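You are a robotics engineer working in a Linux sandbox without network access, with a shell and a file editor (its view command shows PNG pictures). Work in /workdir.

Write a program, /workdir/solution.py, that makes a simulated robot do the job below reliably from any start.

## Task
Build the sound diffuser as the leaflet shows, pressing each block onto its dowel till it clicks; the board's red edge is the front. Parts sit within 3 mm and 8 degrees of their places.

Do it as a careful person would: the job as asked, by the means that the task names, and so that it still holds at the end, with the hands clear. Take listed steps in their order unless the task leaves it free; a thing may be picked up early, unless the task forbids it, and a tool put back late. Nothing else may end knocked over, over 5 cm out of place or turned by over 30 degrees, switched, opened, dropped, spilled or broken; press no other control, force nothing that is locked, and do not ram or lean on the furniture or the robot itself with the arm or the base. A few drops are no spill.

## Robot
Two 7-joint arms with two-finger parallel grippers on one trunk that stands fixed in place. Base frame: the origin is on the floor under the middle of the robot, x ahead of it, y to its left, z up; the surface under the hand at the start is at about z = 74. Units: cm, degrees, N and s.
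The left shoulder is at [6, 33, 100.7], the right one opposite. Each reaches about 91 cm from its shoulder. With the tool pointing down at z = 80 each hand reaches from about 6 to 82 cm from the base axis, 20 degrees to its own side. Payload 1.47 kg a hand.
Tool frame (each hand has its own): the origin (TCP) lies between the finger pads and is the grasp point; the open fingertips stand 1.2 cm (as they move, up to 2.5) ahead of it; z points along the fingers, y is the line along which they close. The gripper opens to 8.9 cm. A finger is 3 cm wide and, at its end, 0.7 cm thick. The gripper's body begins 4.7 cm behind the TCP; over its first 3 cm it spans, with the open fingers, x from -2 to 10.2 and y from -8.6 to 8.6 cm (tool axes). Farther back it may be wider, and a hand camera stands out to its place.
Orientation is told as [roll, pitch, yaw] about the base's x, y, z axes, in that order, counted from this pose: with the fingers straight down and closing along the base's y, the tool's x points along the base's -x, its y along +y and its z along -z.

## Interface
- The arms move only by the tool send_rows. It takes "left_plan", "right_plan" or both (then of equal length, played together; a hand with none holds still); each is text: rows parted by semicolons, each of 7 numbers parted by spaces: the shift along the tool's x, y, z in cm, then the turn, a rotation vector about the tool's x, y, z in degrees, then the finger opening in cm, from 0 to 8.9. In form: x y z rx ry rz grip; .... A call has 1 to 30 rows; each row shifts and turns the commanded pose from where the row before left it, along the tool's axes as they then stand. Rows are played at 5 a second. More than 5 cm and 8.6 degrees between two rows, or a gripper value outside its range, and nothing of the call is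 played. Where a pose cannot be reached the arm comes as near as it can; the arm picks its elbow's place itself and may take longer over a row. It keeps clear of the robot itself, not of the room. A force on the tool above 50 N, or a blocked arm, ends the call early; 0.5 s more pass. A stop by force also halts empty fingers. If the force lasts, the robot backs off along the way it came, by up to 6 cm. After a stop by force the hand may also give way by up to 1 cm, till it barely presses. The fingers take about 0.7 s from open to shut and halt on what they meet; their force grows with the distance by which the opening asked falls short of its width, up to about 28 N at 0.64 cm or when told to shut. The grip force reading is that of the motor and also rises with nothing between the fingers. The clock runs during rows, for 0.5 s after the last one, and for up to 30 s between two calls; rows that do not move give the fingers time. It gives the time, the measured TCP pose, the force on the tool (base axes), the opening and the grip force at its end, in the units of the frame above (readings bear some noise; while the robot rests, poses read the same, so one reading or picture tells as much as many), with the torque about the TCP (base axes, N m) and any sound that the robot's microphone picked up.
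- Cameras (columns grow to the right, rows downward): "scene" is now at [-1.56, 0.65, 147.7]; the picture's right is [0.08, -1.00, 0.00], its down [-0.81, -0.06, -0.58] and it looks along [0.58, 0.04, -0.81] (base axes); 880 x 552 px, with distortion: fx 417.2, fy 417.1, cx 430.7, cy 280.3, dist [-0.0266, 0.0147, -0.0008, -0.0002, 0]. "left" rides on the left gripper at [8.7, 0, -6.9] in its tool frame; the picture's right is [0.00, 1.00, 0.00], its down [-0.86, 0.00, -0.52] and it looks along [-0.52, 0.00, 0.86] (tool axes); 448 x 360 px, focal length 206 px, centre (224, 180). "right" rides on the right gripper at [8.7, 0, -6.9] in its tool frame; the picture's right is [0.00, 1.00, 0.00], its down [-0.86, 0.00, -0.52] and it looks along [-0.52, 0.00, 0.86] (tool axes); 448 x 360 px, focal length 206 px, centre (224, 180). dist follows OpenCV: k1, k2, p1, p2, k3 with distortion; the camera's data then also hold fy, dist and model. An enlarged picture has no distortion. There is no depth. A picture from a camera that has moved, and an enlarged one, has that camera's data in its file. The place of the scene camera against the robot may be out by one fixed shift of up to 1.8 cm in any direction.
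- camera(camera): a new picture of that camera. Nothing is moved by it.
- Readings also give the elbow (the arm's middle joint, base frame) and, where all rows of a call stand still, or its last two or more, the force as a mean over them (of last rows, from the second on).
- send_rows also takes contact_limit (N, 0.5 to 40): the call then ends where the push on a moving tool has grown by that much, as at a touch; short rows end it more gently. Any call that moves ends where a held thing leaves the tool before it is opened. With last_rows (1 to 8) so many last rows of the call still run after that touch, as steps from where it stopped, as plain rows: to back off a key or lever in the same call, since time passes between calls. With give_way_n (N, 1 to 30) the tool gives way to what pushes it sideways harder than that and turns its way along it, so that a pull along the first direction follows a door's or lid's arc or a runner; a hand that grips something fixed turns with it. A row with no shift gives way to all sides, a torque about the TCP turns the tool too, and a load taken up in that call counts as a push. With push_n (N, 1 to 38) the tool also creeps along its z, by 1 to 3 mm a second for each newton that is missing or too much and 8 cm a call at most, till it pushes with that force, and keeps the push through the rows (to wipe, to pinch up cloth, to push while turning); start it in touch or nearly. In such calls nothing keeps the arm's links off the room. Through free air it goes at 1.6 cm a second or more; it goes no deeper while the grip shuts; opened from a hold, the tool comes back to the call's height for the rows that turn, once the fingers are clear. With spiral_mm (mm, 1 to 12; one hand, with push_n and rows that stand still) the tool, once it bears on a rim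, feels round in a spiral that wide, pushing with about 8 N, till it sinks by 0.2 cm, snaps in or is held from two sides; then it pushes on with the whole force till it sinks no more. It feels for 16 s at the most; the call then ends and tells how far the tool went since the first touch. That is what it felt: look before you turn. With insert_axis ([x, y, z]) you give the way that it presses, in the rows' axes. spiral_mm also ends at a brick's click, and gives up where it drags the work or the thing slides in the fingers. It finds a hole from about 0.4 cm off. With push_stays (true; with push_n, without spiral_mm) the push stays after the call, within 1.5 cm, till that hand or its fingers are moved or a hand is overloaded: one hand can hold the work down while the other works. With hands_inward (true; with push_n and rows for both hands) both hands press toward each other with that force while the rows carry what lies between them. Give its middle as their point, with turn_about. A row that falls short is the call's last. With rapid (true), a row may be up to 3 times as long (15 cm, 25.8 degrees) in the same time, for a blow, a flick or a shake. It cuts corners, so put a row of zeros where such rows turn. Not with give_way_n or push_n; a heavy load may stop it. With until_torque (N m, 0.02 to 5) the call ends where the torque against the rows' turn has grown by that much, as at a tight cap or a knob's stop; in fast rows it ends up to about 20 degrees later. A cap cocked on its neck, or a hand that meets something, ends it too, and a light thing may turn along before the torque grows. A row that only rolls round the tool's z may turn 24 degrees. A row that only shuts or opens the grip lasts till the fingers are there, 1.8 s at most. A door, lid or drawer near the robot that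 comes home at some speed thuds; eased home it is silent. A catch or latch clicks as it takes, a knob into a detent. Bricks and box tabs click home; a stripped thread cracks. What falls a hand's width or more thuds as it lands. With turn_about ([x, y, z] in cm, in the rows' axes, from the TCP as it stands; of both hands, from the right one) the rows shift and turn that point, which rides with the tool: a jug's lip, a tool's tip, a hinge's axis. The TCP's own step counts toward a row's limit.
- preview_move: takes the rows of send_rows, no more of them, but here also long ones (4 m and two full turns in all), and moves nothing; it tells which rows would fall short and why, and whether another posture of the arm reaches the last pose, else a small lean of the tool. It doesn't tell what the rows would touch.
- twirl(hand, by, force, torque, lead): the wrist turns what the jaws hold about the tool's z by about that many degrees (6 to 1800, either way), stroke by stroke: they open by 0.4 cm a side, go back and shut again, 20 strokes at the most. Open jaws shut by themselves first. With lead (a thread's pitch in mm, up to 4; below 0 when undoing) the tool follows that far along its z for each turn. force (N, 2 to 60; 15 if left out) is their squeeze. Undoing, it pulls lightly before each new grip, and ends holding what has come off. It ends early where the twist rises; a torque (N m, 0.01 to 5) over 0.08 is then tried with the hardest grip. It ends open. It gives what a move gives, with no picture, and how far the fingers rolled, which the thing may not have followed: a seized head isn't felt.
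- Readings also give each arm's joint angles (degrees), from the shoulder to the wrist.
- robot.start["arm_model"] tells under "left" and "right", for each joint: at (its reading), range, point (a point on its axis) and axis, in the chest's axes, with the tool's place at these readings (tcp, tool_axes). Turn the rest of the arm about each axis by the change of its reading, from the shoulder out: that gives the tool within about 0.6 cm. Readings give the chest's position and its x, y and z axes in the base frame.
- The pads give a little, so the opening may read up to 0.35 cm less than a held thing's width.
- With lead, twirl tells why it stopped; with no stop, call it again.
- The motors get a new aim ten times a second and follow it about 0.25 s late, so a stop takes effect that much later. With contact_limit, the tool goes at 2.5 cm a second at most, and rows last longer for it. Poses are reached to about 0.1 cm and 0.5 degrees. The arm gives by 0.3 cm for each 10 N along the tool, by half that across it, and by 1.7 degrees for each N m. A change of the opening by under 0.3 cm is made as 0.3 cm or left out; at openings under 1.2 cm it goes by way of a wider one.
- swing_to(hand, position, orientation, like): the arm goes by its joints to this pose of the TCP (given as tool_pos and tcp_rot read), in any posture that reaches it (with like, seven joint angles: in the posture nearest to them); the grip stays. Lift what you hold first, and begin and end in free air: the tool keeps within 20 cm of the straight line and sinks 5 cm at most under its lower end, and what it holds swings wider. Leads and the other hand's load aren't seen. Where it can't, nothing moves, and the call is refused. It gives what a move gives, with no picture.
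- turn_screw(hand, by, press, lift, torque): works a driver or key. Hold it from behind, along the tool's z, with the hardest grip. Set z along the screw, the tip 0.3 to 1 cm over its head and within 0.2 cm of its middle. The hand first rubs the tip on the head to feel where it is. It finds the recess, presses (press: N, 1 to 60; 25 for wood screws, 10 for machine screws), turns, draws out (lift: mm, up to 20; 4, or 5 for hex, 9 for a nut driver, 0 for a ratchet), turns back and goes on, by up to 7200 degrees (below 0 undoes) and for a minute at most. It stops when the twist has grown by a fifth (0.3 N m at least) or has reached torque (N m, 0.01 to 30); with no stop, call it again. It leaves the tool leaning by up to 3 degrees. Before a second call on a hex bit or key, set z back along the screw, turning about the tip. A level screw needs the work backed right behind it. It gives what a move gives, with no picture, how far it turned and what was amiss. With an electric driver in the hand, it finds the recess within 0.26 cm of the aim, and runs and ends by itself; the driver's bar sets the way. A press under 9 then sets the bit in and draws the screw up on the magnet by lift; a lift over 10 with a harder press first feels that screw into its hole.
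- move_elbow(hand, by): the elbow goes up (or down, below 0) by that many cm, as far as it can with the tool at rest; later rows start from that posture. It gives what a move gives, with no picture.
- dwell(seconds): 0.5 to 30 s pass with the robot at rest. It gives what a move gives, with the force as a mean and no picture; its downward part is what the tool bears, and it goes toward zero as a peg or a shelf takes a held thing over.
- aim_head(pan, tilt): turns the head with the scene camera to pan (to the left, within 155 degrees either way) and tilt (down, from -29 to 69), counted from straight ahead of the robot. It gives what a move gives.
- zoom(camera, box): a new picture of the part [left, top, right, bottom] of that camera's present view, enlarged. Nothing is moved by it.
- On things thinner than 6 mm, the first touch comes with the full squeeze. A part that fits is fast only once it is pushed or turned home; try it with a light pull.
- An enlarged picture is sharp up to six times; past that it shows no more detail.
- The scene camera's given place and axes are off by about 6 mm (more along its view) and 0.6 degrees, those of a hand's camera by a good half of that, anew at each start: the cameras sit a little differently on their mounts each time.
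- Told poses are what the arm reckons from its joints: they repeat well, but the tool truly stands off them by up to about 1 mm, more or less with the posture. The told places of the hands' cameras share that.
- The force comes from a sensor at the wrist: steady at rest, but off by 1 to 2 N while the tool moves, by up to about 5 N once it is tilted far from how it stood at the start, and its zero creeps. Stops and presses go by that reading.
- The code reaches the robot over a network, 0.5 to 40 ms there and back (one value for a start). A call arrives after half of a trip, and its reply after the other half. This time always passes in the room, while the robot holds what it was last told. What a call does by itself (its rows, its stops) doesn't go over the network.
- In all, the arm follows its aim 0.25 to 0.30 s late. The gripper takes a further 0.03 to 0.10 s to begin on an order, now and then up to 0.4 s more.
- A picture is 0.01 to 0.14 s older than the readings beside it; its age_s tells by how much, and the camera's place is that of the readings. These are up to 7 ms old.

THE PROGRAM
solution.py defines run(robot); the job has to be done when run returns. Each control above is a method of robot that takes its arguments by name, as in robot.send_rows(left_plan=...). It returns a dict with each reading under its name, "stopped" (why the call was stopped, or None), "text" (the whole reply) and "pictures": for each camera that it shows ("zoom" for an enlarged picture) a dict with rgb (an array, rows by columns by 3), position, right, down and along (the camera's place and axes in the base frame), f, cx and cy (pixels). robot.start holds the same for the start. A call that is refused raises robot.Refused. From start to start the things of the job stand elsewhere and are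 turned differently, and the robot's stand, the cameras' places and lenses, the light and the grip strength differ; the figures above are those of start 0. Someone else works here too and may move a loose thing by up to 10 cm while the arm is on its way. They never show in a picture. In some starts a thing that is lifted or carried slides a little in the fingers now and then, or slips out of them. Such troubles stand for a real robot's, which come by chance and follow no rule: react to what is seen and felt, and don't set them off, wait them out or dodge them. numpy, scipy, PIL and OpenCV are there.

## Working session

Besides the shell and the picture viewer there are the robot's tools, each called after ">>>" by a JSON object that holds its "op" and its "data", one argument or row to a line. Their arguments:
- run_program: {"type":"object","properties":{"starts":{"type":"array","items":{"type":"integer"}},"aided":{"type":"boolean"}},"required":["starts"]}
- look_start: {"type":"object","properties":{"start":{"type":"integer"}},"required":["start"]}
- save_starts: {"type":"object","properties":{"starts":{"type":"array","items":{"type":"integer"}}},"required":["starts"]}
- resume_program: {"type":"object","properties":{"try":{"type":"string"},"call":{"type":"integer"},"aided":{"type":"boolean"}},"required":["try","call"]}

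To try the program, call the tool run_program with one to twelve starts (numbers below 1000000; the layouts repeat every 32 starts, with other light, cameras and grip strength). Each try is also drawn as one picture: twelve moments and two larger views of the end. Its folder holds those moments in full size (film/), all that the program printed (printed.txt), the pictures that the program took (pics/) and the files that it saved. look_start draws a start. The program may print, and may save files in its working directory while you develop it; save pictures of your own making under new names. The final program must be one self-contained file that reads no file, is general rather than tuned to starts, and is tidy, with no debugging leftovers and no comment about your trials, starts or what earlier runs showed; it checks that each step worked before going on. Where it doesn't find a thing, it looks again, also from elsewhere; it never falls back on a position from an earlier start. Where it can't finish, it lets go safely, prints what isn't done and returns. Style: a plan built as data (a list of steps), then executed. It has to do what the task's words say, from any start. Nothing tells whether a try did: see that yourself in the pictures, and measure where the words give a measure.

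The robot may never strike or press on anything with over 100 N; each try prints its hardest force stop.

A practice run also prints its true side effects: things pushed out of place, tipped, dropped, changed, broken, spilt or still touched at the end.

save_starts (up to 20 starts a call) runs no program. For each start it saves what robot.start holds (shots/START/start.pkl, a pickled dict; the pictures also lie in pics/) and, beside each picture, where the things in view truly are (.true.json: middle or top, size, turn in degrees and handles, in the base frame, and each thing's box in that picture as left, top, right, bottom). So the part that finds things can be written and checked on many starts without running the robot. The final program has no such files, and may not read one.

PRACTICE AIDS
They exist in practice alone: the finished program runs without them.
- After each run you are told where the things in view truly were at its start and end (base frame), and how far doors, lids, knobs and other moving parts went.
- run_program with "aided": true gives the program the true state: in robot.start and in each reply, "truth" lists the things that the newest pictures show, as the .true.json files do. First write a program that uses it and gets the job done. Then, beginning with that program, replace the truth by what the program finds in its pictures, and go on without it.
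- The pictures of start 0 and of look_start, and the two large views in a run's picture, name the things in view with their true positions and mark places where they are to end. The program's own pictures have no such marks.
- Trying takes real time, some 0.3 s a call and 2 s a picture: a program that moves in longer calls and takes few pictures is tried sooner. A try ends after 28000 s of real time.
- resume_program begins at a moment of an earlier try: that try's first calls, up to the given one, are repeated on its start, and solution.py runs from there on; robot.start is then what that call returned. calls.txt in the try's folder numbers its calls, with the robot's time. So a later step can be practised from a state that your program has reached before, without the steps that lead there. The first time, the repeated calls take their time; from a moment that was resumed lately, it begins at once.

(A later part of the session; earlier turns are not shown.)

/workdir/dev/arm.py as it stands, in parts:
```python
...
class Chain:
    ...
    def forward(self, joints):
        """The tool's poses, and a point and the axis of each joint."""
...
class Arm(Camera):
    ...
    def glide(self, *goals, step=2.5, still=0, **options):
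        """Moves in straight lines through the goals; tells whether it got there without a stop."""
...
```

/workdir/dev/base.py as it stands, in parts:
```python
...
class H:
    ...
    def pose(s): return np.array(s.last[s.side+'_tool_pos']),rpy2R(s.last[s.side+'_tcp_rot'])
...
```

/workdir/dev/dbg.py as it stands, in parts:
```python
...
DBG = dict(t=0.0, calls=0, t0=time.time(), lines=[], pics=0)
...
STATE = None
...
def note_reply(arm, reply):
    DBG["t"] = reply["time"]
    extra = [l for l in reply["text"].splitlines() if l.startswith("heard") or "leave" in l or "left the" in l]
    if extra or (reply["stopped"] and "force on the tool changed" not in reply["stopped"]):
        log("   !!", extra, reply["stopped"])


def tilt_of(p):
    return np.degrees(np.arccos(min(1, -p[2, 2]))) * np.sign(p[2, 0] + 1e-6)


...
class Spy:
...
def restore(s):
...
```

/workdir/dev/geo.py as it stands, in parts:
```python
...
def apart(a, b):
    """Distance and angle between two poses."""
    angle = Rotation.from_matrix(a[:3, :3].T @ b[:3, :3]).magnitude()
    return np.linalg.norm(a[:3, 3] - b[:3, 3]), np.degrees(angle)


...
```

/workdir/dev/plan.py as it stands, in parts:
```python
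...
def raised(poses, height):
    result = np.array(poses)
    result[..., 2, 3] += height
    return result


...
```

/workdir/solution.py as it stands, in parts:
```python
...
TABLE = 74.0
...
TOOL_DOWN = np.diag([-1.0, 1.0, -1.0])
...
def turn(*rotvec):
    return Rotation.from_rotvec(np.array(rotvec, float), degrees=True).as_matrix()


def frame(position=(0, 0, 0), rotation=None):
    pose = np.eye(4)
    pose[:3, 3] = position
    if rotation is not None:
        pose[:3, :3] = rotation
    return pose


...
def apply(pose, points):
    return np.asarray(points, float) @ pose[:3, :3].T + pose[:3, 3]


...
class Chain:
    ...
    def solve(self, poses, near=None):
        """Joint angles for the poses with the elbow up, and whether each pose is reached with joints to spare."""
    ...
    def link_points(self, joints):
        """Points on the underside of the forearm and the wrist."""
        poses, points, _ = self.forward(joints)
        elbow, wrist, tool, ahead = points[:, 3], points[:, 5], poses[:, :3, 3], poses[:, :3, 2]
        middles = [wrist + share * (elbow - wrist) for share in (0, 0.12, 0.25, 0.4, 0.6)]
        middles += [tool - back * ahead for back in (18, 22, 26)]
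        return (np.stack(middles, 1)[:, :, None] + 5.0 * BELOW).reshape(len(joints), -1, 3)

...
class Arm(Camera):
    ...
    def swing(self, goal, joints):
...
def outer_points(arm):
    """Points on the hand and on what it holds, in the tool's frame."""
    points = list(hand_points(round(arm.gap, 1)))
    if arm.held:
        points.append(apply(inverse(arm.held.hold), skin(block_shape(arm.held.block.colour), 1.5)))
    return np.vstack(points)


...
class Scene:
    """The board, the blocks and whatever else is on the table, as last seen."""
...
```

```bash
cd /workdir && cat dev/act.py dev/dbg.py dev/build.py dev/sum.py dev/lib.py
```

```text
# ---------------------------------------------------------------- actions

def rise(arm, terrain):
    """Lifts the hand straight up until it is clear of everything."""
    goal = above(arm, terrain, arm.aim, 0)
    if goal[2, 3] > arm.aim[2, 3] + 0.05:
        arm.glide(raised(arm.aim, min(goal[2, 3] - arm.aim[2, 3] + 0.3, 16)))


def travel(arm, terrain, goal):
    rise(arm, terrain)
    postures = route(arm, terrain, goal)
    if postures is None:
        raise Trouble(f"the {arm.name} arm has no free way")
    for posture in postures[:-1]:
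        arm.swing(arm.chain.forward(posture[None])[0][0], posture)
    arm.swing(goal, postures[-1])


def park(scene, arms=None):
    """Takes the hands up and aside, out of the head's view of the table."""
    for arm in arms or scene.arms:
        side = np.sign(arm.chain.shoulder[1])
        goal = frame(arm.chain.shoulder + (26, 18 * side, 10), turn(0, 0, 180 + 35 * side) @ TOOL_DOWN)
        if apart(arm.pose, goal)[0] > 1:
            travel(arm, scene.terrain(caution=0.7), goal)


def sight_board(scene, arm, views, reaches):
    """Measures the board in a hand's pictures; the first one is whole, in case it must be searched."""
    others = scene.loose_boxes() + (moved(block_shape(arm.held.block.colour), arm.held.block.pose) if arm.held else [])
    for search in (False, True):
        start = scene.board
        if search:
            start = spot_board(views[0], paint_masks(views[0], arm.grey), scene.placed, scene.board[:2, 3], 14)
        pose, share, count = fit_board(views, start, scene.placed, (1, 1, 0.1, 0.1, 0.1, 3), reaches, others)
        log(f"  sight board share {share:.2f} n {count} moved {(inverse(scene.board) @ pose)[:3, 3]} {apart(pose, scene.board)[1]:.2f}")  #D
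        if share > 0.55 and count > 40:
            return pose
    raise Trouble("the hand's camera does not find the board")


def calibrate(scene, arm):
    """Finds how the hand's camera sits, from views of the board taken from several sides."""
    park(scene, [other for other in scene.arms if other is not arm])
    terrain = scene.terrain()
    options = viewpoints(arm, terrain, scene.board[:3, 3] + 2 * UP, 25)
    chosen = options[:1]
    while 0 < len(chosen) < 5:
        chosen.append(max(options, key=lambda pose: min(apart(pose, other)[1] for other in chosen)))
    if not chosen:
        raise Trouble(f"the {arm.name} hand has no view of the board")
    arm.fix, views = np.eye(4), []
    for pose in sorted(chosen, key=lambda pose: arm.chain.solve(pose[None])[0][0, 6]):
        travel(arm, terrain, pose)
        arm.rest()
        if not views:
            view = arm.whole()
            arm.grey = table_colour(view)
            start = spot_board(view, paint_masks(view, arm.grey), scene.placed, scene.board[:2, 3], 14)
            start = fit_board([view], start, scene.placed, (1, 1, 1, 0, 0, 4), (1.2, 0.7, 0.4, 0.25))[0]
        views.append(arm.close_up(surroundings([PLATE.moved(start)], 1.5)))

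    def model(x):
        return [(view.told @ nudged(frame(), x[:6]), nudged(start, x[6:])) for view in views]

    sightings = [(view, RIM + seated_boxes(scene.placed), [PLATE.moved(start)] + scene.loose_boxes()) for view in views]
    x, share, _ = fit_edges(sightings, model, (0.4, 0.4, 0.4, 0.4, 0.4, 0.4, 1, 1, 1, 0.1, 0.1, 3),
                            (1.2, 0.9, 0.6, 0.4, 0.25, 0.15, 0.12))
    log(f"calib {arm.name} {x[:6]} board {nudged(start, x[6:])[:3, 3]} yaw {heading(nudged(start, x[6:])[:3, 0]):.2f} share {share:.2f}")  #D
    if share < 0.6:
        raise Trouble(f"the {arm.name} hand's views of the board do not agree")
    arm.fix = nudged(frame(), x[:6])
    park(scene, [arm])
    scene.find_board(nudged(start, x[6:]))
    scene.read_leaflet()
    scene.blocks, scene.top = [], None
    scene.survey()


def take(scene, move):
    """Looks at the block from close by, grips it and lifts it."""
    arm, block = move.arm, move.block
    park(scene, [other for other in scene.arms if other is not arm])
    terrain = scene.terrain(caution=move.caution)
    arm.set_grip(move.opening)
    travel(arm, terrain, above(arm, terrain, block.pose @ move.approach, HOVER))
    view, others, planned = arm.close_up(surroundings(block.boxes(), 2.5)), scene.boxes(block), block.pose
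    pose, share, count = fit_body([view], block_shape(block.colour), block.pose, (1, 1, 0.1, 0.3, 0.3, 8),
                                  (1.0, 0.6, 0.35, 0.2, 0.12), others)
    log(f"  sight block share {share:.2f} n {count} moved {pose[:3, 3] - block.centre} {apart(pose, block.pose)[1]:.1f}")  #D
    if share < 0.55 or count < 15:
        scene.blocks.remove(block)
        raise Trouble(f"the {block.colour} block is not where it was")
    block.pose = pose
    judge_hole(view, block, others, 3)
    if apart(block.pose, planned)[1] > 20:
        raise Trouble(f"the {block.colour} block's hole is at its other end")
    goal = block.pose @ move.approach
    arm.glide(raised(goal, arm.aim[2, 3] - goal[2, 3]))
    if not arm.glide(goal, step=0.5, contact_limit=5) and apart(arm.pose, goal)[0] > 0.4:
        raise Trouble(f"the fingers met something on the way to the {block.colour} block")
    arm.set_grip(0)
    if not -0.5 < arm.gap - move.width < 1.3:
        raise Trouble(f"the fingers missed the {block.colour} block")
    scene.blocks.remove(block)
    arm.held = move
    arm.glide(raised(arm.aim, 3), step=1.0)
    check_grip(arm)


def check_grip(arm):
    if abs(arm.gap - arm.held.width) > 0.5:
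        raise Trouble(f"the {arm.held.block.colour} block is not square between the fingers")


def sight_hold(arm, views):
    """Measures how the block sits between the fingers."""
    move = arm.held
    check_grip(arm)
    shape, expected = block_shape(move.block.colour), inverse(move.hold)
    best = (0, 0, None)
    slides = [(0, 0, 0)] + list(itertools.product((0, -0.9, 0.9), (0, 0.9, -0.9), (0, -14, 14)))[1:]
    for across, along, angle in slides:
        start = nudged(expected, np.array([across, 0, along, 0, angle, 0]))

        def model(x, start=start):
            return [(view.pose, arm.pose @ nudged(start, x)) for view in views]

        x, share, count = fit_edges([(view, shape, ()) for view in views], model, (0.4, 0.1, 0.4, 0.5, 5, 0.5),
                                    (0.6, 0.35, 0.2, 0.12, 0.1), 0.35)
        if share * count > best[0] * best[1]:
            best = (share, count, nudged(start, x))
        if share > 0.7 and count > 20:
            break
    share, count, found = best
    if share < 0.45:
        raise Trouble(f"the {move.block.colour} block cannot be made out in the hand")
    log(f"  sight hold share {share:.2f} n {count} moved {found[:3, 3] - expected[:3, 3]} {Rotation.from_matrix(found[:3, :3] @ expected[:3, :3].T).as_rotvec(degrees=True)}")  #D
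    move.hold, move.block.pose = inverse(found), arm.pose @ found


def hold_view(arm):
    return arm.close_up(surroundings(moved(block_shape(arm.held.block.colour), arm.pose @ inverse(arm.held.hold)), 1.5))


def let_go(arm, spare):
    arm.set_grip(arm.held.width + spare)
    arm.held = None


def set_down(scene, move):
    """Carries the block to its place on the table and lets go once the table bears it."""
    arm, terrain = move.arm, scene.terrain(caution=move.caution)
    travel(arm, terrain, above(arm, terrain, move.goal @ move.hold, 2.5))
    sight_hold(arm, [hold_view(arm)])
    goal = move.goal @ move.hold
    if appraise(arm, terrain, goal[None], move.width + 1, 2.5)[0] == np.inf:
        raise Trouble(f"the {move.block.colour} block has shifted in the fingers")
    arm.glide(raised(goal, arm.aim[2, 3] - goal[2, 3]))
    if arm.glide(raised(goal, 0.5), step=0.5, contact_limit=5):
        arm.glide(raised(goal, -0.5), step=0.12, contact_limit=2.5)
    check_grip(arm)
    log(f"  set down at {arm.pose[:3, 3] - goal[:3, 3]} F {arm.force}")  #D
    if arm.pose[2, 3] > goal[2, 3] + 0.5:
        raise Trouble("something is in the way on the table")
    let_go(arm, 1.5)
    move.block.pose = move.goal
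    scene.blocks.append(move.block)
    rise(arm, scene.terrain(caution=move.caution))


def bearing(arm, pose, force, point):
    """The pose to command so that the tool stays at this pose while it presses straight down at the point."""
    return nudged(pose, -arm.chain.give(arm.joints, force * UP, point))


def coax(arm, seated, foot):
    """Circles under a light push until the block slips past the edge that it stands on."""
    height = arm.pose[2, 3] - seated[2, 3]
    middle = raised(seated, height)
    for radius in (0.06, 0.12, 0.19, 0.27):
        ring = [shifted(middle, turn(0, 0, angle) @ (radius, 0, 0)) for angle in range(0, 360, 45)]
        arm.glide(*(bearing(arm, pose, 4.5, foot + height * UP) for pose in ring + [middle]))
        log(f"   coax r {radius} at {arm.pose[:3, 3] - seated[:3, 3]} F {arm.force}")  #D
        if arm.pose[2, 3] < middle[2, 3] - 0.18:
            return True
    return False


def lower_onto_dowel(arm, seated, foot, entry):
    """Lowers the block between its neighbours and over the dowel; tells whether it reached the board."""
    dowel = DOWEL_TOP - PLATE_TOP
    heights = np.concatenate([np.arange(entry + 0.3, entry - 0.5, -0.15), np.arange(entry - 0.6, dowel + 0.3, -0.45),
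                              np.arange(min(dowel + 0.2, entry - 0.6), -0.35, -0.15)])
    for _ in range(6):
        below = heights[heights < arm.aim[2, 3] - seated[2, 3]]
        arm.glide(*(raised(seated, height) for height in below), contact_limit=3.5)
        check_grip(arm)
        log(f"   lowered to {arm.pose[:3, 3] - seated[:3, 3]} entry {entry:.1f} F {arm.force} T {arm.torque} {str(arm.stopped)[:50]}")  #D
        if arm.pose[2, 3] < seated[2, 3] + 0.25:
            return True
        if not coax(arm, seated, foot):
            return False
        seated = shifted(seated, (arm.pose[:3, 3] - seated[:3, 3]) * (1, 1, 0))
    return False


def push(arm, point, forces):
    """Presses straight down at the point, harder and harder, until it clicks; then eases off."""
    clicks, contact = arm.clicks, arm.pose
    for force in forces:
        contact = raised(contact, min(arm.pose[2, 3] - contact[2, 3], 0))
        arrived = arm.glide(bearing(arm, contact, force, point), step=0.4, still=1)
        log(f"   push {force} at {arm.pose[:3, 3] - contact[:3, 3]} z {arm.pose[2, 3]:.2f} F {arm.force} clicks {arm.clicks - clicks}")  #D
        if arm.clicks > clicks or not arrived:
            break
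    arm.glide(raised(contact, min(arm.pose[2, 3] - contact[2, 3], 0) + 0.05), step=0.8)


def insert(scene, move):
    """Sets the block on its dowel and presses it until it clicks."""
    arm, block, cell = move.arm, move.block, move.cell
    place, terrain, clicks = inverse(scene.board) @ move.goal, scene.terrain(caution=move.caution), arm.clicks
    entry = max([DOWEL_TOP - PLATE_TOP] + [BLOCK_LENGTH[colour] for other, colour in scene.placed.items()
                                           if np.abs(np.subtract(other, cell)).max() == 1])
    travel(arm, terrain, above(arm, terrain, move.goal @ move.hold, entry + 2))
    for _ in range(3):
        for _ in range(3):
            expected, before = scene.board @ place @ move.hold, scene.board
            arm.rest()
            views = [arm.whole(), hold_view(arm)]
            sight_hold(arm, views[1:])
            scene.board = sight_board(scene, arm, views, (0.6, 0.35, 0.2, 0.12))
            seated = scene.board @ place @ move.hold
            if apart(seated, expected)[0] > 0.5 or apart(seated, expected)[1] > 3:
                if apart(scene.board, before)[0] > 2 or appraise(arm, scene.terrain(caution=0.4), seated[None], BLOCK_WIDTH + 1, entry)[0] == np.inf:
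                    raise Trouble("the board or the block in the fingers has shifted too far")
            distance, angle = apart(raised(seated, entry + 0.4), arm.pose)
            arm.glide(raised(seated, max(arm.aim[2, 3] - seated[2, 3], entry + 0.4)))
            arm.glide(raised(seated, entry + 0.4), step=0.5, contact_limit=5)
            if distance < 0.3 and angle < 1.5:
                break
        foot = apply(scene.board @ place, (0, 0, -block.length / 2))
        if lower_onto_dowel(arm, seated, foot, entry):
            break
        arm.glide(raised(arm.pose, seated[2, 3] + entry + 1.0 - arm.pose[2, 3]), step=0.8)
    else:
        raise Trouble(f"the {block.colour} block does not go onto its dowel")
    push(arm, foot, (6, 10))
    block.pose = arm.pose @ inverse(move.hold)
    let_go(arm, 1.0)
    if arm.clicks == clicks:
        scene.blocks.append(block)
        press(scene, arm, block)
        scene.blocks.remove(block)
    scene.placed[cell] = block.colour
    rise(arm, scene.terrain(caution=move.caution))


def press(scene, arm, block):
    """Presses a block home with the shut fingertips."""
    top, clicks = apply(block.pose, (0, 0, block.length / 2)), arm.clicks
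    rotation = arm.aim[:3, :3]
    slant = rotation[2, 0]
    tip = np.array([-1.5 * np.clip(slant / 0.06, -1, 1), 0, fingertip(0)])
    contact = frame(top - rotation @ tip, rotation)
    arm.glide(raised(arm.aim, contact[2, 3] + 1.0 - arm.aim[2, 3]), step=1.5)
    arm.set_grip(0)
    arm.glide(raised(contact, 0.6))
    arm.glide(raised(contact, -0.6), step=0.15, contact_limit=3)
    log(f"   tips at {arm.pose[:3, 3] - contact[:3, 3]}")  #D
    push(arm, top, range(12, 47, 4))
    if arm.clicks == clicks:
        raise Trouble(f"the {block.colour} block does not click")


def put_aside(scene, arm):
    """Rids the hand of what it holds, on a free part of the table."""
    move = arm.held
    rise(arm, scene.terrain(caution=0.7))
    if arm.gap > 2:
        move.width = min((BLOCK_WIDTH, move.block.length), key=lambda width: abs(width - arm.gap))
        sight_hold(arm, [hold_view(arm)])
        planner = Planner(scene, 0.7)
        moves = planner.rests(move, False, [arm], ()) or planner.rests(move, True, [arm], ())
        if not moves:
            raise Trouble(f"there is no place to put the {move.block.colour} block")
        arm.held = min(moves, key=lambda option: option.cost)
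        set_down(scene, arm.held)
    arm.held = None


def recover(scene):
    """Frees the hands, takes them aside and looks at the scene afresh."""
    for arm in scene.arms:
        if arm.held:
            put_aside(scene, arm)
        elif 2 < arm.gap and arm.grip < arm.gap - 0.5:
            arm.set_grip(arm.gap + 1)
    park(scene)


def look_round(scene):
    park(scene)
    scene.survey()
    for block in scene.blocks:
        if not block.examined:
            scene.examine(scene.head, block, 1)
            block.examined = True


def inspect_hole(scene, block):
    """Shows one end of a block to a hand's camera."""
    terrain = scene.terrain()
    for arm in sorted(scene.arms, key=lambda arm: np.linalg.norm(arm.chain.shoulder - block.centre)):
        for pose in viewpoints(arm, terrain, block.centre, 24):
            if abs(unit((pose @ arm.mount)[:3, 3] - block.centre) @ block.pose[:3, 2]) > 0.55:
                park(scene, [other for other in scene.arms if other is not arm])
                travel(arm, terrain, pose)
                scene.examine(arm, block, 3)
                return


def carry_out(scene, move):
    log_move(move)  #D
    try:
        for action in (take, insert if move.cell else set_down):
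            action(scene, move)
    except Trouble:
        move.block.failures += 1
        raise


def fill_cell(scene, colour, cell):
    checkpoint(scene)  #D
    look_round(scene)
    for block in scene.blocks:
        if block.colour == colour and not block.certainty:
            inspect_hole(scene, block)
    for _ in range(6):
        move = None
        for caution in (1.0, 0.4):
            move = move or Planner(scene, caution).next_move(colour, cell)
        move = move or Planner(scene, 0.4).clearing(colour, cell)
        if not move:
            raise Trouble(f"no {colour} block can be brought to its dowel")
        carry_out(scene, move)
        if cell in scene.placed:
            return
    raise Trouble(f"no {colour} block has reached its dowel")


def first_look(scene):
    park(scene)
    scene.find_board()
    scene.read_leaflet()
    scene.survey()


# ---------------------------------------------------------------- the plan

@dataclass
class Step:
    words: str
    action: object
    arguments: tuple = ()
    attempts: int = 4


def preparation(scene):
    return [Step("find the board and read the leaflet", first_look),
            *(Step(f"calibrate the {arm.name} hand's camera", calibrate, (arm,)) for arm in scene.arms)]


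def assembly(scene):
    """The leaflet's order is from the shortest blocks to the tallest; of each kind the farthest goes first."""
    steps = []
    for colour in BLOCK_LENGTH:
        cells = [cell for cell in scene.pattern if scene.pattern[cell] == colour and cell not in scene.placed]
        for cell in sorted(cells, key=lambda cell: -(scene.board @ seat(cell, colour))[0, 3]):
            steps.append(Step(f"press a {colour} block on in column {cell[0] + 1}, row {cell[1] + 1} from the front",
                              fill_cell, (colour, cell), 7))
    return steps + [Step("take the hands clear", park)]


def execute(scene, steps):
    """Does the steps in their order, and gives back those that are left undone."""
    for index, step in enumerate(steps):
        log(f"== {step.words}")  #D
        for attempt in range(step.attempts):
            try:
                if attempt:
                    recover(scene)
                step.action(scene, *step.arguments)
                break
            except Trouble as trouble:
                print(f"Trouble with '{step.words}': {trouble}.")
        else:
            return steps[index:]
    return []


def run(robot):
    scene = Scene(robot)
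    restore(scene)  #D
    undone = scene.pattern and [] if scene.pattern else execute(scene, preparation(scene))
    undone = undone or execute(scene, assembly(scene))
    for step in undone:
        print(f"Not done: {step.words}.")
    finish(scene)  #D
import base64, pickle, time, zlib
np.set_printoptions(precision=2, suppress=True, linewidth=170)
DBG = dict(t=0.0, calls=0, t0=time.time(), lines=[], pics=0)
LIMIT = 99
STATE = None


def log(*a):
    DBG["lines"].append("%6.1f #%d " % (DBG["t"], DBG["calls"]) + " ".join(str(x) for x in a))
    with open("log.txt", "a") as f:
        f.write(DBG["lines"][-1] + "\n")


def note_reply(arm, reply):
    DBG["t"] = reply["time"]
    extra = [l for l in reply["text"].splitlines() if l.startswith("heard") or "leave" in l or "left the" in l]
    if extra or (reply["stopped"] and "force on the tool changed" not in reply["stopped"]):
        log("   !!", extra, reply["stopped"])


def tilt_of(p):
    return np.degrees(np.arccos(min(1, -p[2, 2]))) * np.sign(p[2, 0] + 1e-6)


def log_move(m):
    log("MOVE %s %s %s from %s to %s tilt %.0f/%.0f cost %.1f open %.1f cert %s" % (m.arm.name, m.block.colour, "insert" if m.cell else "stand" if m.goal[2, 2] > .9 else "lay",
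        m.block.centre, m.goal[:3, 3], tilt_of(m.block.pose @ m.approach), tilt_of(m.goal @ m.hold), m.cost, m.opening, m.block.certainty))


def log_scene(s):
    log("  survey", {c[0]: sum(b.colour == c for b in s.blocks) for c in BLOCK_LENGTH}, "missing", [c for c in BLOCK_LENGTH if s.missing(c)])


class Done(BaseException):
    pass


def state_of(s):
    return dict(board=s.board, leaflet=(s.leaflet.pose, s.leaflet.half), pattern=s.pattern, placed=dict(s.placed), top=s.top.astype(np.float16),
                blocks=[(b.colour, b.pose, b.certainty, b.failures, b.examined) for b in s.blocks], calls=DBG["calls"],
                cams=[(c.fix, c.grey) for c in [s.head] + s.arms], clutter=s.clutter.astype(np.float16))


def checkpoint(s):
    log("checkpoint", len(s.placed))
    with open("ck%d.bin" % DBG["calls"], "wb") as f:
        f.write(zlib.compress(pickle.dumps(state_of(s))))
    if len(s.placed) >= LIMIT:
        raise Done


class Spy:
    def __init__(self, robot):
        self.robot, self.start, self.Refused = robot, robot.start, robot.Refused

    def __getattr__(self, name):
        def call(**k):
            DBG["calls"] += 1
            r = getattr(self.robot, name)(**k)
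            for n, p in (r.get("pictures") or {}).items():
                with open("cams.pkl", "ab") as f:
                    pickle.dump((DBG["calls"], n, k.get("camera"), {a: b for a, b in p.items() if a != "rgb"}, {a: b for a, b in r.items() if a not in ("pictures", "text")}), f)
            return r
        return call


def restore(s):
    if STATE:
        d = pickle.loads(zlib.decompress(base64.b64decode(STATE)))
        s.board, s.leaflet, s.pattern, s.placed, s.top = d["board"], Box(*d["leaflet"]), d["pattern"], d["placed"], d["top"].astype(np.float32)
        s.blocks = [Block(*b) for b in d["blocks"]]
        s.clutter = d["clutter"].astype(np.float32)
        s.fixtures = np.maximum(leaflet_heights(s.leaflet), wall_heights(s.top))
        for c, (fix, grey) in zip([s.head] + s.arms, d["cams"]):
            c.fix, c.grey = fix, grey
        DBG["calls"] = d["calls"]


def finish(s):
    print("placed", len(s.placed), "sim %.0f real %.0f" % (DBG["t"], time.time() - DBG["t0"]))


"""build.py [final] [limit=N] [state=path] [out=path]"""
import sys,base64,re
opt=dict(a.split('=') if '=' in a else (a,1) for a in sys.argv[1:])
parts=['head','geo','vis','kit','find','arm','room','plan','scene','act']
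txt={p:open(f'/workdir/dev/{p}.py').read() for p in parts}
if 'final' in opt:
    s=''.join(txt.values())
    s='\n'.join(l for l in s.split('\n') if not l.endswith('#D'))
else:
    d=open('/workdir/dev/dbg.py').read().replace('LIMIT = 99','LIMIT = %s'%opt.get('limit',99))
    if 'state' in opt: d=d.replace('STATE = None','STATE = %r'%base64.b64encode(open(opt['state'],'rb').read()).decode())
    s=txt['head']+d+''.join(txt[p] for p in parts[1:])
    s+='''

real_run = run


def run(robot):
    if STATE:
        pics = {n: robot.camera(camera=n)["pictures"][n] for n in ("scene", "left", "right")}
        robot.start["pictures"] = pics
    try:
        real_run(Spy(robot))
    except Done:
        print("limit reached", DBG["t"], time.time() - DBG["t0"])
'''
open(opt.get('out','/workdir/solution.py'),'w').write(s)
compile(s,'solution.py','exec')
import sys,re,numpy as np
def nums(s): return [float(x) for x in re.findall(r'-?\d+\.?\d*',s)]
for run in sys.argv[1:]:
    print('##',run);cur=None
    for l in open(f'runs/{run}/log.txt'):
        b=l[7:].split(' ',1)[1].strip();call=l[7:].split(' ')[0]
        if b.startswith('MOVE'):
            if cur:print(cur)
            w=b.split();cur=f"{call} {w[1][0]} {w[2][0]} {w[3][:3]} {b.split('tilt ')[1].split()[0]}:"
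        elif cur is None: continue
        elif b.startswith('sight hold'):
            n=nums(b);cur+=f" H{n[0]:.1f}({n[2]:.2f},{n[4]:.2f},{n[6]:.1f})"
        elif b.startswith('sight board'): cur+=f" B{nums(b)[0]:.1f}"
        elif b.startswith('lowered'): n=nums(b);cur+=f" L{n[2]:.2f}/{n[3]}"
        elif b.startswith('coax'): cur+=" c"
        elif b.startswith('set down'): cur+=f" D{nums(b)[2]:.2f}"
        elif b.startswith('push') and b.endswith('clicks 1'): cur+=f" P{nums(b)[0]:.0f}"
        elif b.startswith('!!') and 'snap' not in b: cur+=' '+b[:90]
        elif b.startswith('Trouble'): cur+=' T:'+b.split("': ")[-1][:45]
    print(cur)
import pickle,os,glob,sys,time
for f in ('head','geo','vis','kit','find','arm','room','plan','scene','act'): exec(open(f'/workdir/dev/{f}.py').read())
import zlib
np.set_printoptions(precision=2,suppress=True,linewidth=170)
def log(*a): print(*a)
def note_reply(*a): pass
def log_scene(s): pass
def cams(run):
    out={}
    with open(f'runs/{run}/cams.pkl','rb') as f:
        while 1:
            try: c=pickle.load(f)
            except EOFError: return out
            out[c[0]]=c
def picfiles(run): return sorted(glob.glob(f'runs/{run}/pics/*.png'))
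def state(run,call):
    k=max(int(f.split('ck')[-1][:-4]) for f in glob.glob(f'runs/{run}/ck*.bin') if int(f.split('ck')[-1][:-4])<=call)
    return pickle.loads(zlib.decompress(open(f'runs/{run}/ck{k}.bin','rb').read()))
def draw(im,view,boxes,col,others=()):
    p,_=visible_edges(view,boxes,others,0.15)
    for u in view.project(p): cv2.circle(im,tuple(np.round(u*8).astype(int)),4,col,-1,shift=3)
def pics(run):
    """call -> (picture dict, reply, camera name, file)"""
    C=cams(run);F=[f for f in picfiles(run) if not f.split('/')[-1].startswith('000')];F.sort(key=lambda f:int(f.split('/')[-1].split('_')[0]))
    class L(dict):
        def __missing__(s,k):
            f=F[list(C).index(k)];c=C[k];return dict(c[3],rgb=cv2.imread(f)[...,::-1].copy()),c[4],c[2],f
    return L()
class FakeRobot:
    def __init__(s,n): s.start=pickle.load(open(f'shots/{n%32}/start.pkl','rb'))
def hand_view(run,call,P=None,gap=4.0):
    p,r,name,f=(P or pics(run))[call];st=state(run,call);arm=Arm(FakeRobot(int(run.split('start')[1])),name);arm.pose=View(p).told@inverse(arm.mount);arm.gap=gap
    arm.fix,arm.grey=st['cams'][1 if name=='left' else 2]
    return arm,View(p,arm.fix,arm.blockers()),st
```

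```bash
cd /workdir && ls runs/013_start26 | head -30; ls runs/013_start26/pics | head -12; sed -n 1,25p runs/013_start26/calls.txt | cut -c1-250; grep -c . runs/013_start26/calls.txt; grep -n -i "swing" runs/013_start31/printed.txt | head -5 | cut -c1-400
```

```text
calls.txt
cams.pkl
ck61.bin
film
film.png
log.txt
pics
printed.txt
solution.py
000_left.json
000_left.png
000_right.json
000_right.png
000_scene.json
000_scene.png
004_scene.json
004_scene.png
005_zoom.json
005_zoom.png
006_scene.json
006_scene.png
1 3.8 s swing_to
2 7.2 s swing_to
3 7.3 s camera
4 7.5 s zoom
5 7.6 s camera
6 7.7 s zoom
7 7.8 s camera
8 7.9 s zoom
9 7.9 s zoom
10 11.7 s swing_to
11 13.9 s swing_to
12 15.0 s dwell
13 15.0 s camera
14 15.2 s zoom
15 17.9 s swing_to
16 18.9 s dwell
17 19.0 s zoom
18 21.1 s swing_to
19 22.1 s dwell
20 22.1 s zoom
21 24.6 s swing_to
22 25.6 s dwell
23 25.6 s zoom
24 27.7 s swing_to
25 28.7 s dwell
120
1:Trouble with 'press a cream block on in column 5, row 2 from the front': the right arm cannot swing there (it found no way there; nothing moved).
2:Trouble with 'press a orange block on in column 4, row 4 from the front': the left arm cannot swing there (it found no way there; nothing moved).
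3:Trouble with 'press a orange block on in column 4, row 4 from the front': the left arm cannot swing there (it found no way there; nothing moved).
4:Trouble with 'press a orange block on in column 4, row 4 from the front': the left arm cannot swing there (it found no way there; nothing moved).
5:Trouble with 'press a orange block on in column 4, row 4 from the front': the left arm cannot swing there (it found no way there; nothing moved).
```

View /workdir/start0/pics/000_scene.png

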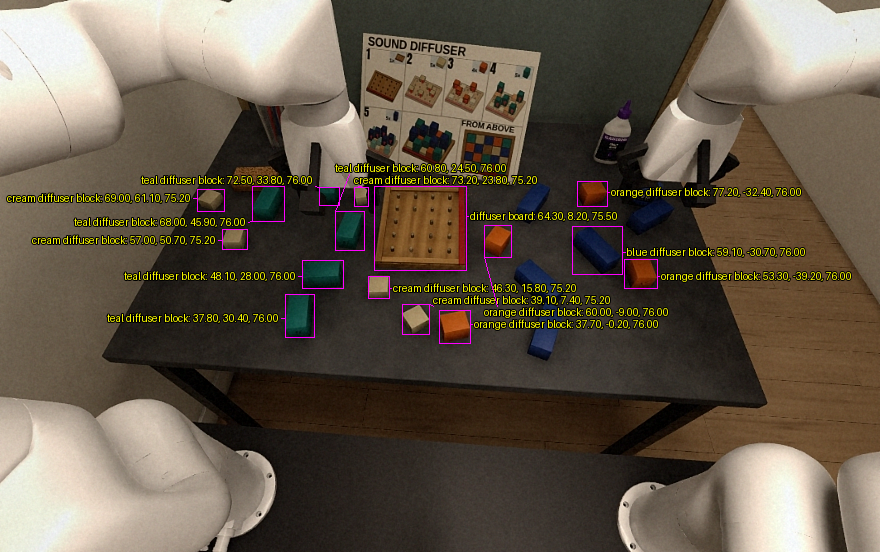

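```bash
cd /workdir && ls runs/013_start31/*.bin; grep -n "MOVE\|==\|checkpoint" runs/013_start31/log.txt | cut -c1-190 | sed -n 1,60p; cat runs/013_start31/printed.txt | cut -c1-170 | head -30
```

```text
runs/013_start31/ck118.bin
runs/013_start31/ck158.bin
runs/013_start31/ck183.bin
runs/013_start31/ck215.bin
runs/013_start31/ck255.bin
runs/013_start31/ck296.bin
runs/013_start31/ck61.bin
1:   0.0 #0 == find the board and read the leaflet
6:   7.1 #9 == calibrate the left hand's camera
12:  33.9 #35 == calibrate the right hand's camera
18:  62.5 #61 == press a cream block on in column 2, row 4 from the front
19:  62.5 #61 checkpoint 0
37:  62.5 #83 MOVE left cream insert from [49.12 21.88 75.25] to [77.74  1.16 77.05] tilt 24/24 cost 3.1 open 5.7 cert 1.0
53: 111.3 #118 == press a cream block on in column 4, row 3 from the front
54: 111.3 #118 checkpoint 1
57: 115.0 #123 MOVE left cream insert from [50.42 42.86 75.25] to [72.29 -6.05 76.9 ] tilt 24/24 cost 3.0 open 5.7 cert 1.0
73: 158.4 #158 == press a cream block on in column 5, row 2 from the front
74: 158.4 #158 checkpoint 2
77: 161.9 #163 MOVE right cream insert from [61.8  16.49 75.25] to [67.34 -9.37 76.91] tilt -12/-12 cost 3.5 open 5.7 cert 1.0
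83: 194.2 #183 checkpoint 2
86: 194.2 #186 MOVE right cream insert from [37.63  3.42 75.25] to [67.34 -9.37 76.91] tilt 0/-0 cost 2.4 open 5.7 cert 4.0
99: 231.2 #215 == press a cream block on in column 1, row 1 from the front
100: 231.2 #215 checkpoint 3
103: 234.4 #220 MOVE left cream insert from [50.76 32.57 75.25] to [66.3   7.56 77.18] tilt 0/-0 cost 2.2 open 5.7 cert 1.0
120: 278.3 #255 == press a cream block on in column 3, row 1 from the front
121: 278.3 #255 checkpoint 4
124: 282.6 #260 MOVE left cream insert from [68.09 40.81 75.25] to [64.53 -0.2  76.97] tilt 0/-0 cost 2.2 open 5.7 cert 1.0
141: 331.3 #296 == press a orange block on in column 4, row 4 from the front
142: 331.3 #296 checkpoint 5
146: 340.4 #303 MOVE left orange stand from [ 49.9  -12.92  76.  ] to [ 42.  -13.   76.5] tilt -15/75 cost 2.8 open 5.7 cert 3.0
Trouble with 'press a cream block on in column 5, row 2 from the front': the right arm cannot swing there (it found no way there; nothing moved).
Trouble with 'press a orange block on in column 4, row 4 from the front': the left arm cannot swing there (it found no way there; nothing moved).
Trouble with 'press a orange block on in column 4, row 4 from the front': the left arm cannot swing there (it found no way there; nothing moved).
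Trouble with 'press a orange block on in column 4, row 4 from the front': the left arm cannot swing there (it found no way there; nothing moved).
Trouble with 'press a orange block on in column 4, row 4 from the front': the left arm cannot swing there (it found no way there; nothing moved).
Trouble with 'press a orange block on in column 4, row 4 from the front': the left arm cannot swing there (it found no way there; nothing moved).
Trouble with 'press a orange block on in column 4, row 4 from the front': the left arm cannot swing there (it found no way there; nothing moved).
Trouble with 'press a orange block on in column 4, row 4 from the front': the left arm cannot swing there (it found no way there; nothing moved).
Not done: press a orange block on in column 4, row 4 from the front.
Not done: press a orange block on in column 1, row 3 from the front.
Not done: press a orange block on in column 2, row 2 from the front.
Not done: press a orange block on in column 4, row 1 from the front.
Not done: press a teal block on in column 1, row 4 from the front.
Not done: press a teal block on in column 5, row 4 from the front.
Not done: press a teal block on in column 3, row 2 from the front.
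Not done: press a teal block on in column 2, row 1 from the front.
Not done: press a teal block on in column 5, row 1 from the front.
Not done: press a blue block on in column 3, row 4 from the front.
Not done: press a blue block on in column 2, row 3 from the front.
Not done: press a blue block on in column 5, row 3 from the front.
Not done: press a blue block on in column 1, row 2 from the front.
Not done: press a blue block on in column 4, row 2 from the front.
Not done: take the hands clear.
placed 5 sim 357 real 294
```

```bash
cd /workdir && sed -n 142,160p runs/013_start31/log.txt | cut -c1-200; tail -22 runs/013_start31/calls.txt; sed -n 76,84p runs/013_start31/log.txt | cut -c1-200; cat dev/base.py | head -60
```

```text
 331.3 #296 checkpoint 5
 336.6 #301   track board share 0.89 moved [0.25 0.72]
 336.6 #301   survey {'c': 0, 'o': 4, 't': 5, 'b': 5} missing []
 340.4 #303    hole orange end -1 contrast 0.6 w 3
 340.4 #303 MOVE left orange stand from [ 49.9  -12.92  76.  ] to [ 42.  -13.   76.5] tilt -15/75 cost 2.8 open 5.7 cert 3.0
 349.8 #308   sight block share 0.97 n 39 moved [-0.09 -0.08 -0.02] 0.3
 349.8 #308    hole orange end 1 contrast 0.2 w 3
 357.2 #314   sight hold share 0.96 n 53 moved [-0.07 -0.01  0.18] [-0.02  0.48  0.02]
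 357.2 #316   sight hold share 0.96 n 53 moved [-0.   -0.01  0.02] [-0.03  0.04  0.03]
 357.2 #318   sight hold share 0.98 n 54 moved [-0.   -0.    0.01] [-0.02  0.04  0.03]
 357.2 #320   sight hold share 0.93 n 51 moved [-0.03  0.    0.03] [-0.02 -0.46  0.03]
 357.2 #322   sight hold share 0.93 n 51 moved [-0.    0.01  0.02] [-0.01 -0.42  0.03]
 357.2 #324   sight hold share 0.91 n 50 moved [ 0.01  0.   -0.02] [-0.01  0.66  0.03]
296 334.0 s swing_to
297 336.6 s swing_to
298 336.6 s camera
299 336.7 s zoom
300 336.7 s zoom
301 340.4 s swing_to
302 340.4 s zoom
303 344.6 s swing_to
304 346.6 s send_rows
305 348.2 s swing_to
306 349.8 s swing_to
307 349.9 s zoom
308 350.7 s send_rows
309 354.3 s send_rows
310 355.8 s send_rows
311 357.2 s send_rows
312 357.3 s zoom
313 357.5 s zoom
314 357.7 s zoom
315 357.9 s zoom
316 358.1 s zoom
317 358.3 s zoom
 161.9 #163   survey {'c': 3, 'o': 4, 't': 5, 'b': 5} missing []
 161.9 #163 MOVE right cream insert from [61.8  16.49 75.25] to [67.34 -9.37 76.91] tilt -12/-12 cost 3.5 open 5.7 cert 1.0
 168.7 #167   sight block share 0.94 n 30 moved [-0.03  0.28  0.01] 0.6
 168.7 #167    hole cream end 1 contrast 0.6 w 3
 177.0 #173   sight hold share 0.95 n 42 moved [-0.03 -0.   -0.14] [-0.01 -0.62  0.01]
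 184.1 #176   sight hold share 0.89 n 39 moved [-0.05 -0.02 -0.05] [ 0.01  0.63 -0.03]
 188.3 #179   set down at [-0.02 -0.    0.07] F [0.2 0.  0.3]
 194.2 #183 checkpoint 2
 194.2 #186   track board share 0.93 moved [0.01 0.07]
import numpy as np, cv2, time, pickle
from scipy.spatial.transform import Rotation as Rot
R0=np.diag([-1.,1,-1])
def rpy2R(r): return Rot.from_euler('xyz',r,degrees=True).as_matrix()@R0
def R2rpy(R): return Rot.from_matrix(R@R0.T).as_euler('xyz',degrees=True)
def rv(v): return Rot.from_rotvec(np.array(v,float),degrees=True).as_matrix()
class H:
    def __init__(s,robot,side):
        s.r=robot;s.side=side;s.grip=8.9;s.last=robot.start
    def pose(s): return np.array(s.last[s.side+'_tool_pos']),rpy2R(s.last[s.side+'_tcp_rot'])
    def rows(s,p,R=None,grip=None,step=4,turn=8,hold=0):
        p0,Ra=s.pose()
        if R is None:R=Ra
        if grip is not None:s.grip=grip
        w=Rot.from_matrix(Ra.T@R).as_rotvec(degrees=True)
        n=int(max(1,np.ceil(np.linalg.norm(p-p0)/step),np.ceil(np.linalg.norm(w)/turn)))
        out=[]
        for i in range(n):
            d=(Ra@rv(w*i/n)).T@(p-p0)/n
            out.append(list(d)+list(w/n)+[s.grip])
        out+=[[0]*6+[s.grip]]*hold
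        return out
    def send(s,rows,**k):
        for i in range(0,len(rows),30):
            s.last=s.r.send_rows(**{s.side+'_plan':';'.join(' '.join('%.4f'%v for v in r) for r in rows[i:i+30])},**k)
            if s.last['stopped']:break
        return s.last
    def go(s,p,R=None,grip=None,step=4,hold=0,**k):
        return s.send(s.rows(np.array(p,float),R,grip,step,hold=hold),**k)
    def setgrip(s,g):
        s.grip=g; return s.send([[0]*6+[g]])
    def swing(s,p,R,like=None):
        k={} if like is None else dict(like=[float(a) for a in like])
        s.last=s.r.swing_to(hand=s.side,position=[float(a) for a in p],orientation=[float(a) for a in R2rpy(R)],**k)
        return s.last
    def show(s,tag=''):
        L=s.last;d=s.side
        extra=[l for l in L['text'].split('\n') if not l.startswith(('left','right','chest','head','time'))]
        print(tag,'t',L['time'],L[d+'_tool_pos'],L[d+'_tcp_rot'],'F',L[d+'_force'],'T',L[d+'_ft_torque'],'gap',L[d+'_finger_gap'],L[d+'_gripper_force'],'q',L[d+'_joint angles'],'STOP' if L['stopped'] else '',L['stopped'] or '',extra)
def proj(c,P):
    d=np.asarray(P,float)-c['position']; x=d@c['right'];y=d@c['down'];z=d@c['along']
    x=x/z;y=y/z
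    if 'dist' in c:
        k=c['dist'];r=x*x+y*y;g=1+k[0]*r+k[1]*r*r
        x,y=x*g+2*k[2]*x*y+k[3]*(r+2*x*x),y*g+k[2]*(r+2*y*y)+2*k[3]*x*y
    return np.stack([c['f']*x+c['cx'],c.get('fy',c['f'])*y+c['cy']],-1)
def zoomat(robot,name,c,P,half):
    u,v=proj(c,P); h,w=c['rgb'].shape[:2]
    hx=half;hy=half*h/w
    u=np.clip(u,hx,w-hx);v=np.clip(v,hy,h-hy)
    return robot.zoom(camera=name,box=[int(u-hx),int(v-hy),int(u+hx),int(v+hy)])['pictures']['zoom']
```

```bash
cd /workdir && cat > dev/build.py <<'EOF'
"""build.py [final] [limit=N] [state=path] [out=path] [exp=file]"""
import sys,base64,re
opt=dict(a.split('=') if '=' in a else (a,1) for a in sys.argv[1:])
parts=['head','geo','vis','kit','find','arm','room','plan','scene','act']
txt={p:open(f'/workdir/dev/{p}.py').read() for p in parts}
if 'final' in opt:
    s=''.join(txt.values())
    s='\n'.join(l for l in s.split('\n') if not l.endswith('#D'))
else:
    d=open('/workdir/dev/dbg.py').read().replace('LIMIT = 99','LIMIT = %s'%opt.get('limit',99))
    if 'state' in opt: d=d.replace('STATE = None','STATE = %r'%base64.b64encode(open(opt['state'],'rb').read()).decode())
    s=txt['head']+d+''.join(txt[p] for p in parts[1:])
    if 'exp' in opt: s+='\n\n'+open(opt['exp']).read()
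    s+='''

real_run = run


def run(robot):
    if STATE:
        pics = {n: robot.camera(camera=n)["pictures"][n] for n in ("scene", "left", "right")}
        robot.start["pictures"] = pics
    try:
        real_run(Spy(robot))
    except Done:
        say("limit reached", DBG["t"], time.time() - DBG["t0"])
'''
open(opt.get('out','/workdir/solution.py'),'w').write(s)
compile(s,'solution.py','exec')
EOF
python - <<'EOF'
import re
p='/workdir/dev/dbg.py';s=open(p).read()
s=s.replace('def note_reply(arm','say = print\nprint = log\n\n\ndef note_reply(arm',1).replace('    print("placed"','    say("placed"')
open(p,'w').write(s)
EOF
cat > dev/x1.py <<'EOF'
def run(robot):
    scene = Scene(robot); restore(scene)
    arm = scene.arms[0]; arm.grip = 0
    say(arm.pose[:3,3], arm.joints, tilt_of(arm.pose))
    home, q0 = arm.pose, arm.joints
    def attempt(goal, q):
        try:
            arm.swing(goal, q); return True
        except Trouble as t:
            say('   ', str(t)[-50:]); return False
    for tilt in (75, 45, 0):
      for yaw in (140, 180):
        for h in (5, 8, 11, 15, 20):
            goal = frame((42, -13, 76 + h), turn(0,0,yaw) @ turn(0, tilt, 0) @ TOOL_DOWN)
            (q,), (ok,) = arm.chain.solve(goal[None])
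            low = apply(goal, outer_points(arm))[:,2].min() - TABLE
            lowl = arm.chain.link_points(q[None])[0][:,2].min() - TABLE
            say(tilt, yaw, h, ok, q.round(), 'low %.1f %.1f' % (low, lowl))
            if not ok: break
            if attempt(goal, q):
                say('   arrived', arm.joints.round(), 'back', attempt(home, q0)); break
EOF
python dev/build.py state=runs/013_start31/ck296.bin exp=dev/x1.py
```

```text
(no output)
```

>>> {"op": "resume_program", "data": {
  "try": "013_start31",
  "call": 311
}}

```text
start 31: the program ran to its end; ended at 390 s after 18 calls; force stops 0; side effects: sky block6 is still touched; picture: runs/014_start31/film.png
truly, at the start (base frame, cm): diffuser board middle [70.8, -1.7, 75.5], turned -101.0 degrees; cream diffuser block middle [50.3, 43.2, 75.2], turned -136.0 degrees; cream diffuser block middle [50.6, 32.9, 75.2], turned -156.0 degrees; cream diffuser block middle [68.0, 41.2, 75.2], turned -100.0 degrees; cream diffuser block middle [61.7, 16.6, 75.2], turned 77.0 degrees; cream diffuser block middle [48.9, 22.0, 75.2], turned 79.0 degrees; orange diffuser block middle [87.6, -27.7, 76.0], turned 120.0 degrees; orange diffuser block middle [49.7, -13.0, 76.0], turned -104.0 degrees; orange diffuser block middle [75.5, -26.3, 76.0], turned -60.0 degrees; orange diffuser block middle [70.3, -55.4, 76.0], turned 74.0 degrees; teal diffuser block middle [78.2, 28.0, 76.0], turned 14.0 degrees; teal diffuser block middle [54.8, 2.8, 76.0], turned 97.0 degrees; teal diffuser block middle [69.8, 18.6, 76.0], turned -60.0 degrees; teal diffuser block middle [61.9, 31.1, 76.0], turned -48.0 degrees; teal diffuser block middle [49.2, 12.3, 76.0], turned 33.0 degrees;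 blue diffuser block middle [57.0, -20.4, 76.0], turned 20.0 degrees
truly, at the end (base frame, cm): diffuser board middle [70.4, -1.6, 75.5], turned -102.0 degrees; cream diffuser block middle [71.6, -6.1, 77.1], turned -102.0 degrees; cream diffuser block middle [64.3, -0.3, 77.1], turned 77.0 degrees; cream diffuser block middle [66.7, -9.3, 77.1], turned 79.0 degrees; cream diffuser block middle [77.4, 1.2, 77.1], turned 169.0 degrees; orange diffuser block middle [87.6, -27.7, 76.0], turned 120.0 degrees; orange diffuser block middle [49.7, -13.2, 80.1], turned -104.0 degrees; orange diffuser block middle [70.3, -55.4, 76.0], turned 74.0 degrees; teal diffuser block middle [54.8, 2.8, 76.0], turned 97.0 degrees; teal diffuser block middle [69.8, 18.6, 76.0], turned -60.0 degrees; teal diffuser block middle [61.9, 31.1, 76.0], turned -48.0 degrees; teal diffuser block middle [49.2, 12.3, 76.0], turned 33.0 degrees; blue diffuser block middle [57.5, -19.9, 76.0], turned 13.0 degrees; blue diffuser block middle [51.6, -3.9, 76.0], turned -37.0 degrees; blue diffuser block middle [41.9, -39.6, 76.0], turned -96.0 degrees; blue diffuser block middle [53.1, -34.3, 76.0], turned 126.0 degrees
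[ 49.81 -13.27  80.59] [ 49.6  50.8   1.7  67.5 -13.9  71.3 -48.1] -14.800330286617234
75 140 5 True [ 66.  53.  -5. 129.  21. -75.   4.] low 4.9 1.1
   arrived [ 65.  52.  -4. 129.  21. -75.   4.] back True
75 180 5 True [ 73.  38.  -1. 115. -99.  68. 152.] low 4.9 6.7
    swing there (it found no way there; nothing moved)
75 180 8 True [ 72.  33.  -1. 117. -98.  68. 149.] low 7.9 9.7
    swing there (it found no way there; nothing moved)
75 180 11 True [ 72.  29.  -1. 118. -97.  67. 146.] low 10.9 12.7
    swing there (it found no way there; nothing moved)
75 180 15 True [ 72.  23.  -0. 119. -95.  67. 141.] low 14.9 16.7
    swing there (it found no way there; nothing moved)
75 180 20 True [ 72.  17.  -0. 119. -93.  66. 135.] low 19.9 21.7
    swing there (it found no way there; nothing moved)
45 140 5 True [ 73.  30. -14. 134.  21. -27.   0.] low 4.2 14.1
   arrived [ 72.  30. -13. 133.  23. -27.  -1.] back True
45 180 5 True [ 62.  28.  -1. 115. -76.  40. 124.] low 4.2 14.7
   arrived [ 62.  28.  -1. 115. -75.  40. 124.] back True
0 140 5 True [52. 32.  0. 99. -0. 48. 12.] low 4.6 20.0
   arrived [51. 32.  1. 99. -0. 48. 12.] back True
0 180 5 True [52. 32.  0. 99. -0. 48. 52.] low 4.6 20.0
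   arrived [ 52.  32.   0. 100.  -0.  48.  52.] back True
```

```bash
cd /workdir && cat > dev/x1.py <<'EOF'
def run(robot):
    scene = Scene(robot); restore(scene)
    arm = scene.arms[0]; arm.grip = 0
    home, q0 = raised(arm.pose, 8), None
    arm.glide(home); q0 = arm.joints
    def attempt(goal, q):
        try:
            arm.swing(goal, q); return True
        except Trouble as t:
            return False
    goal = frame((42, -13, 76 + 11), turn(0,0,180) @ turn(0, 75, 0) @ TOOL_DOWN)
    (q,), (ok,) = arm.chain.solve(goal[None])
    path = np.linspace(q0, q, 9); poses = arm.chain.forward(path)[0]
    for k in range(1, 9):
        ok = attempt(poses[k], path[k])
        say(k, path[k].round(), poses[k][:3,3], 'tilt %.0f' % tilt_of(poses[k]), ok, arm.joints.round(), ok and attempt(home, q0))
    for k in range(1, 9):
        ok = attempt(poses[k], path[k])
        say('step', k, ok, arm.joints.round())
    attempt(home, q0)
    say(arm.joints.round())
    t = DBG['t']
    path = np.linspace(q0, q, 25); poses = arm.chain.forward(path)[0]
    say(arm.glide(*poses[1:], step=5), arm.joints.round(), np.round(apart(arm.pose, goal), 2), DBG['t'] - t)
EOF
python dev/build.py state=runs/013_start31/ck296.bin exp=dev/x1.py
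```

```text
(no output)
```

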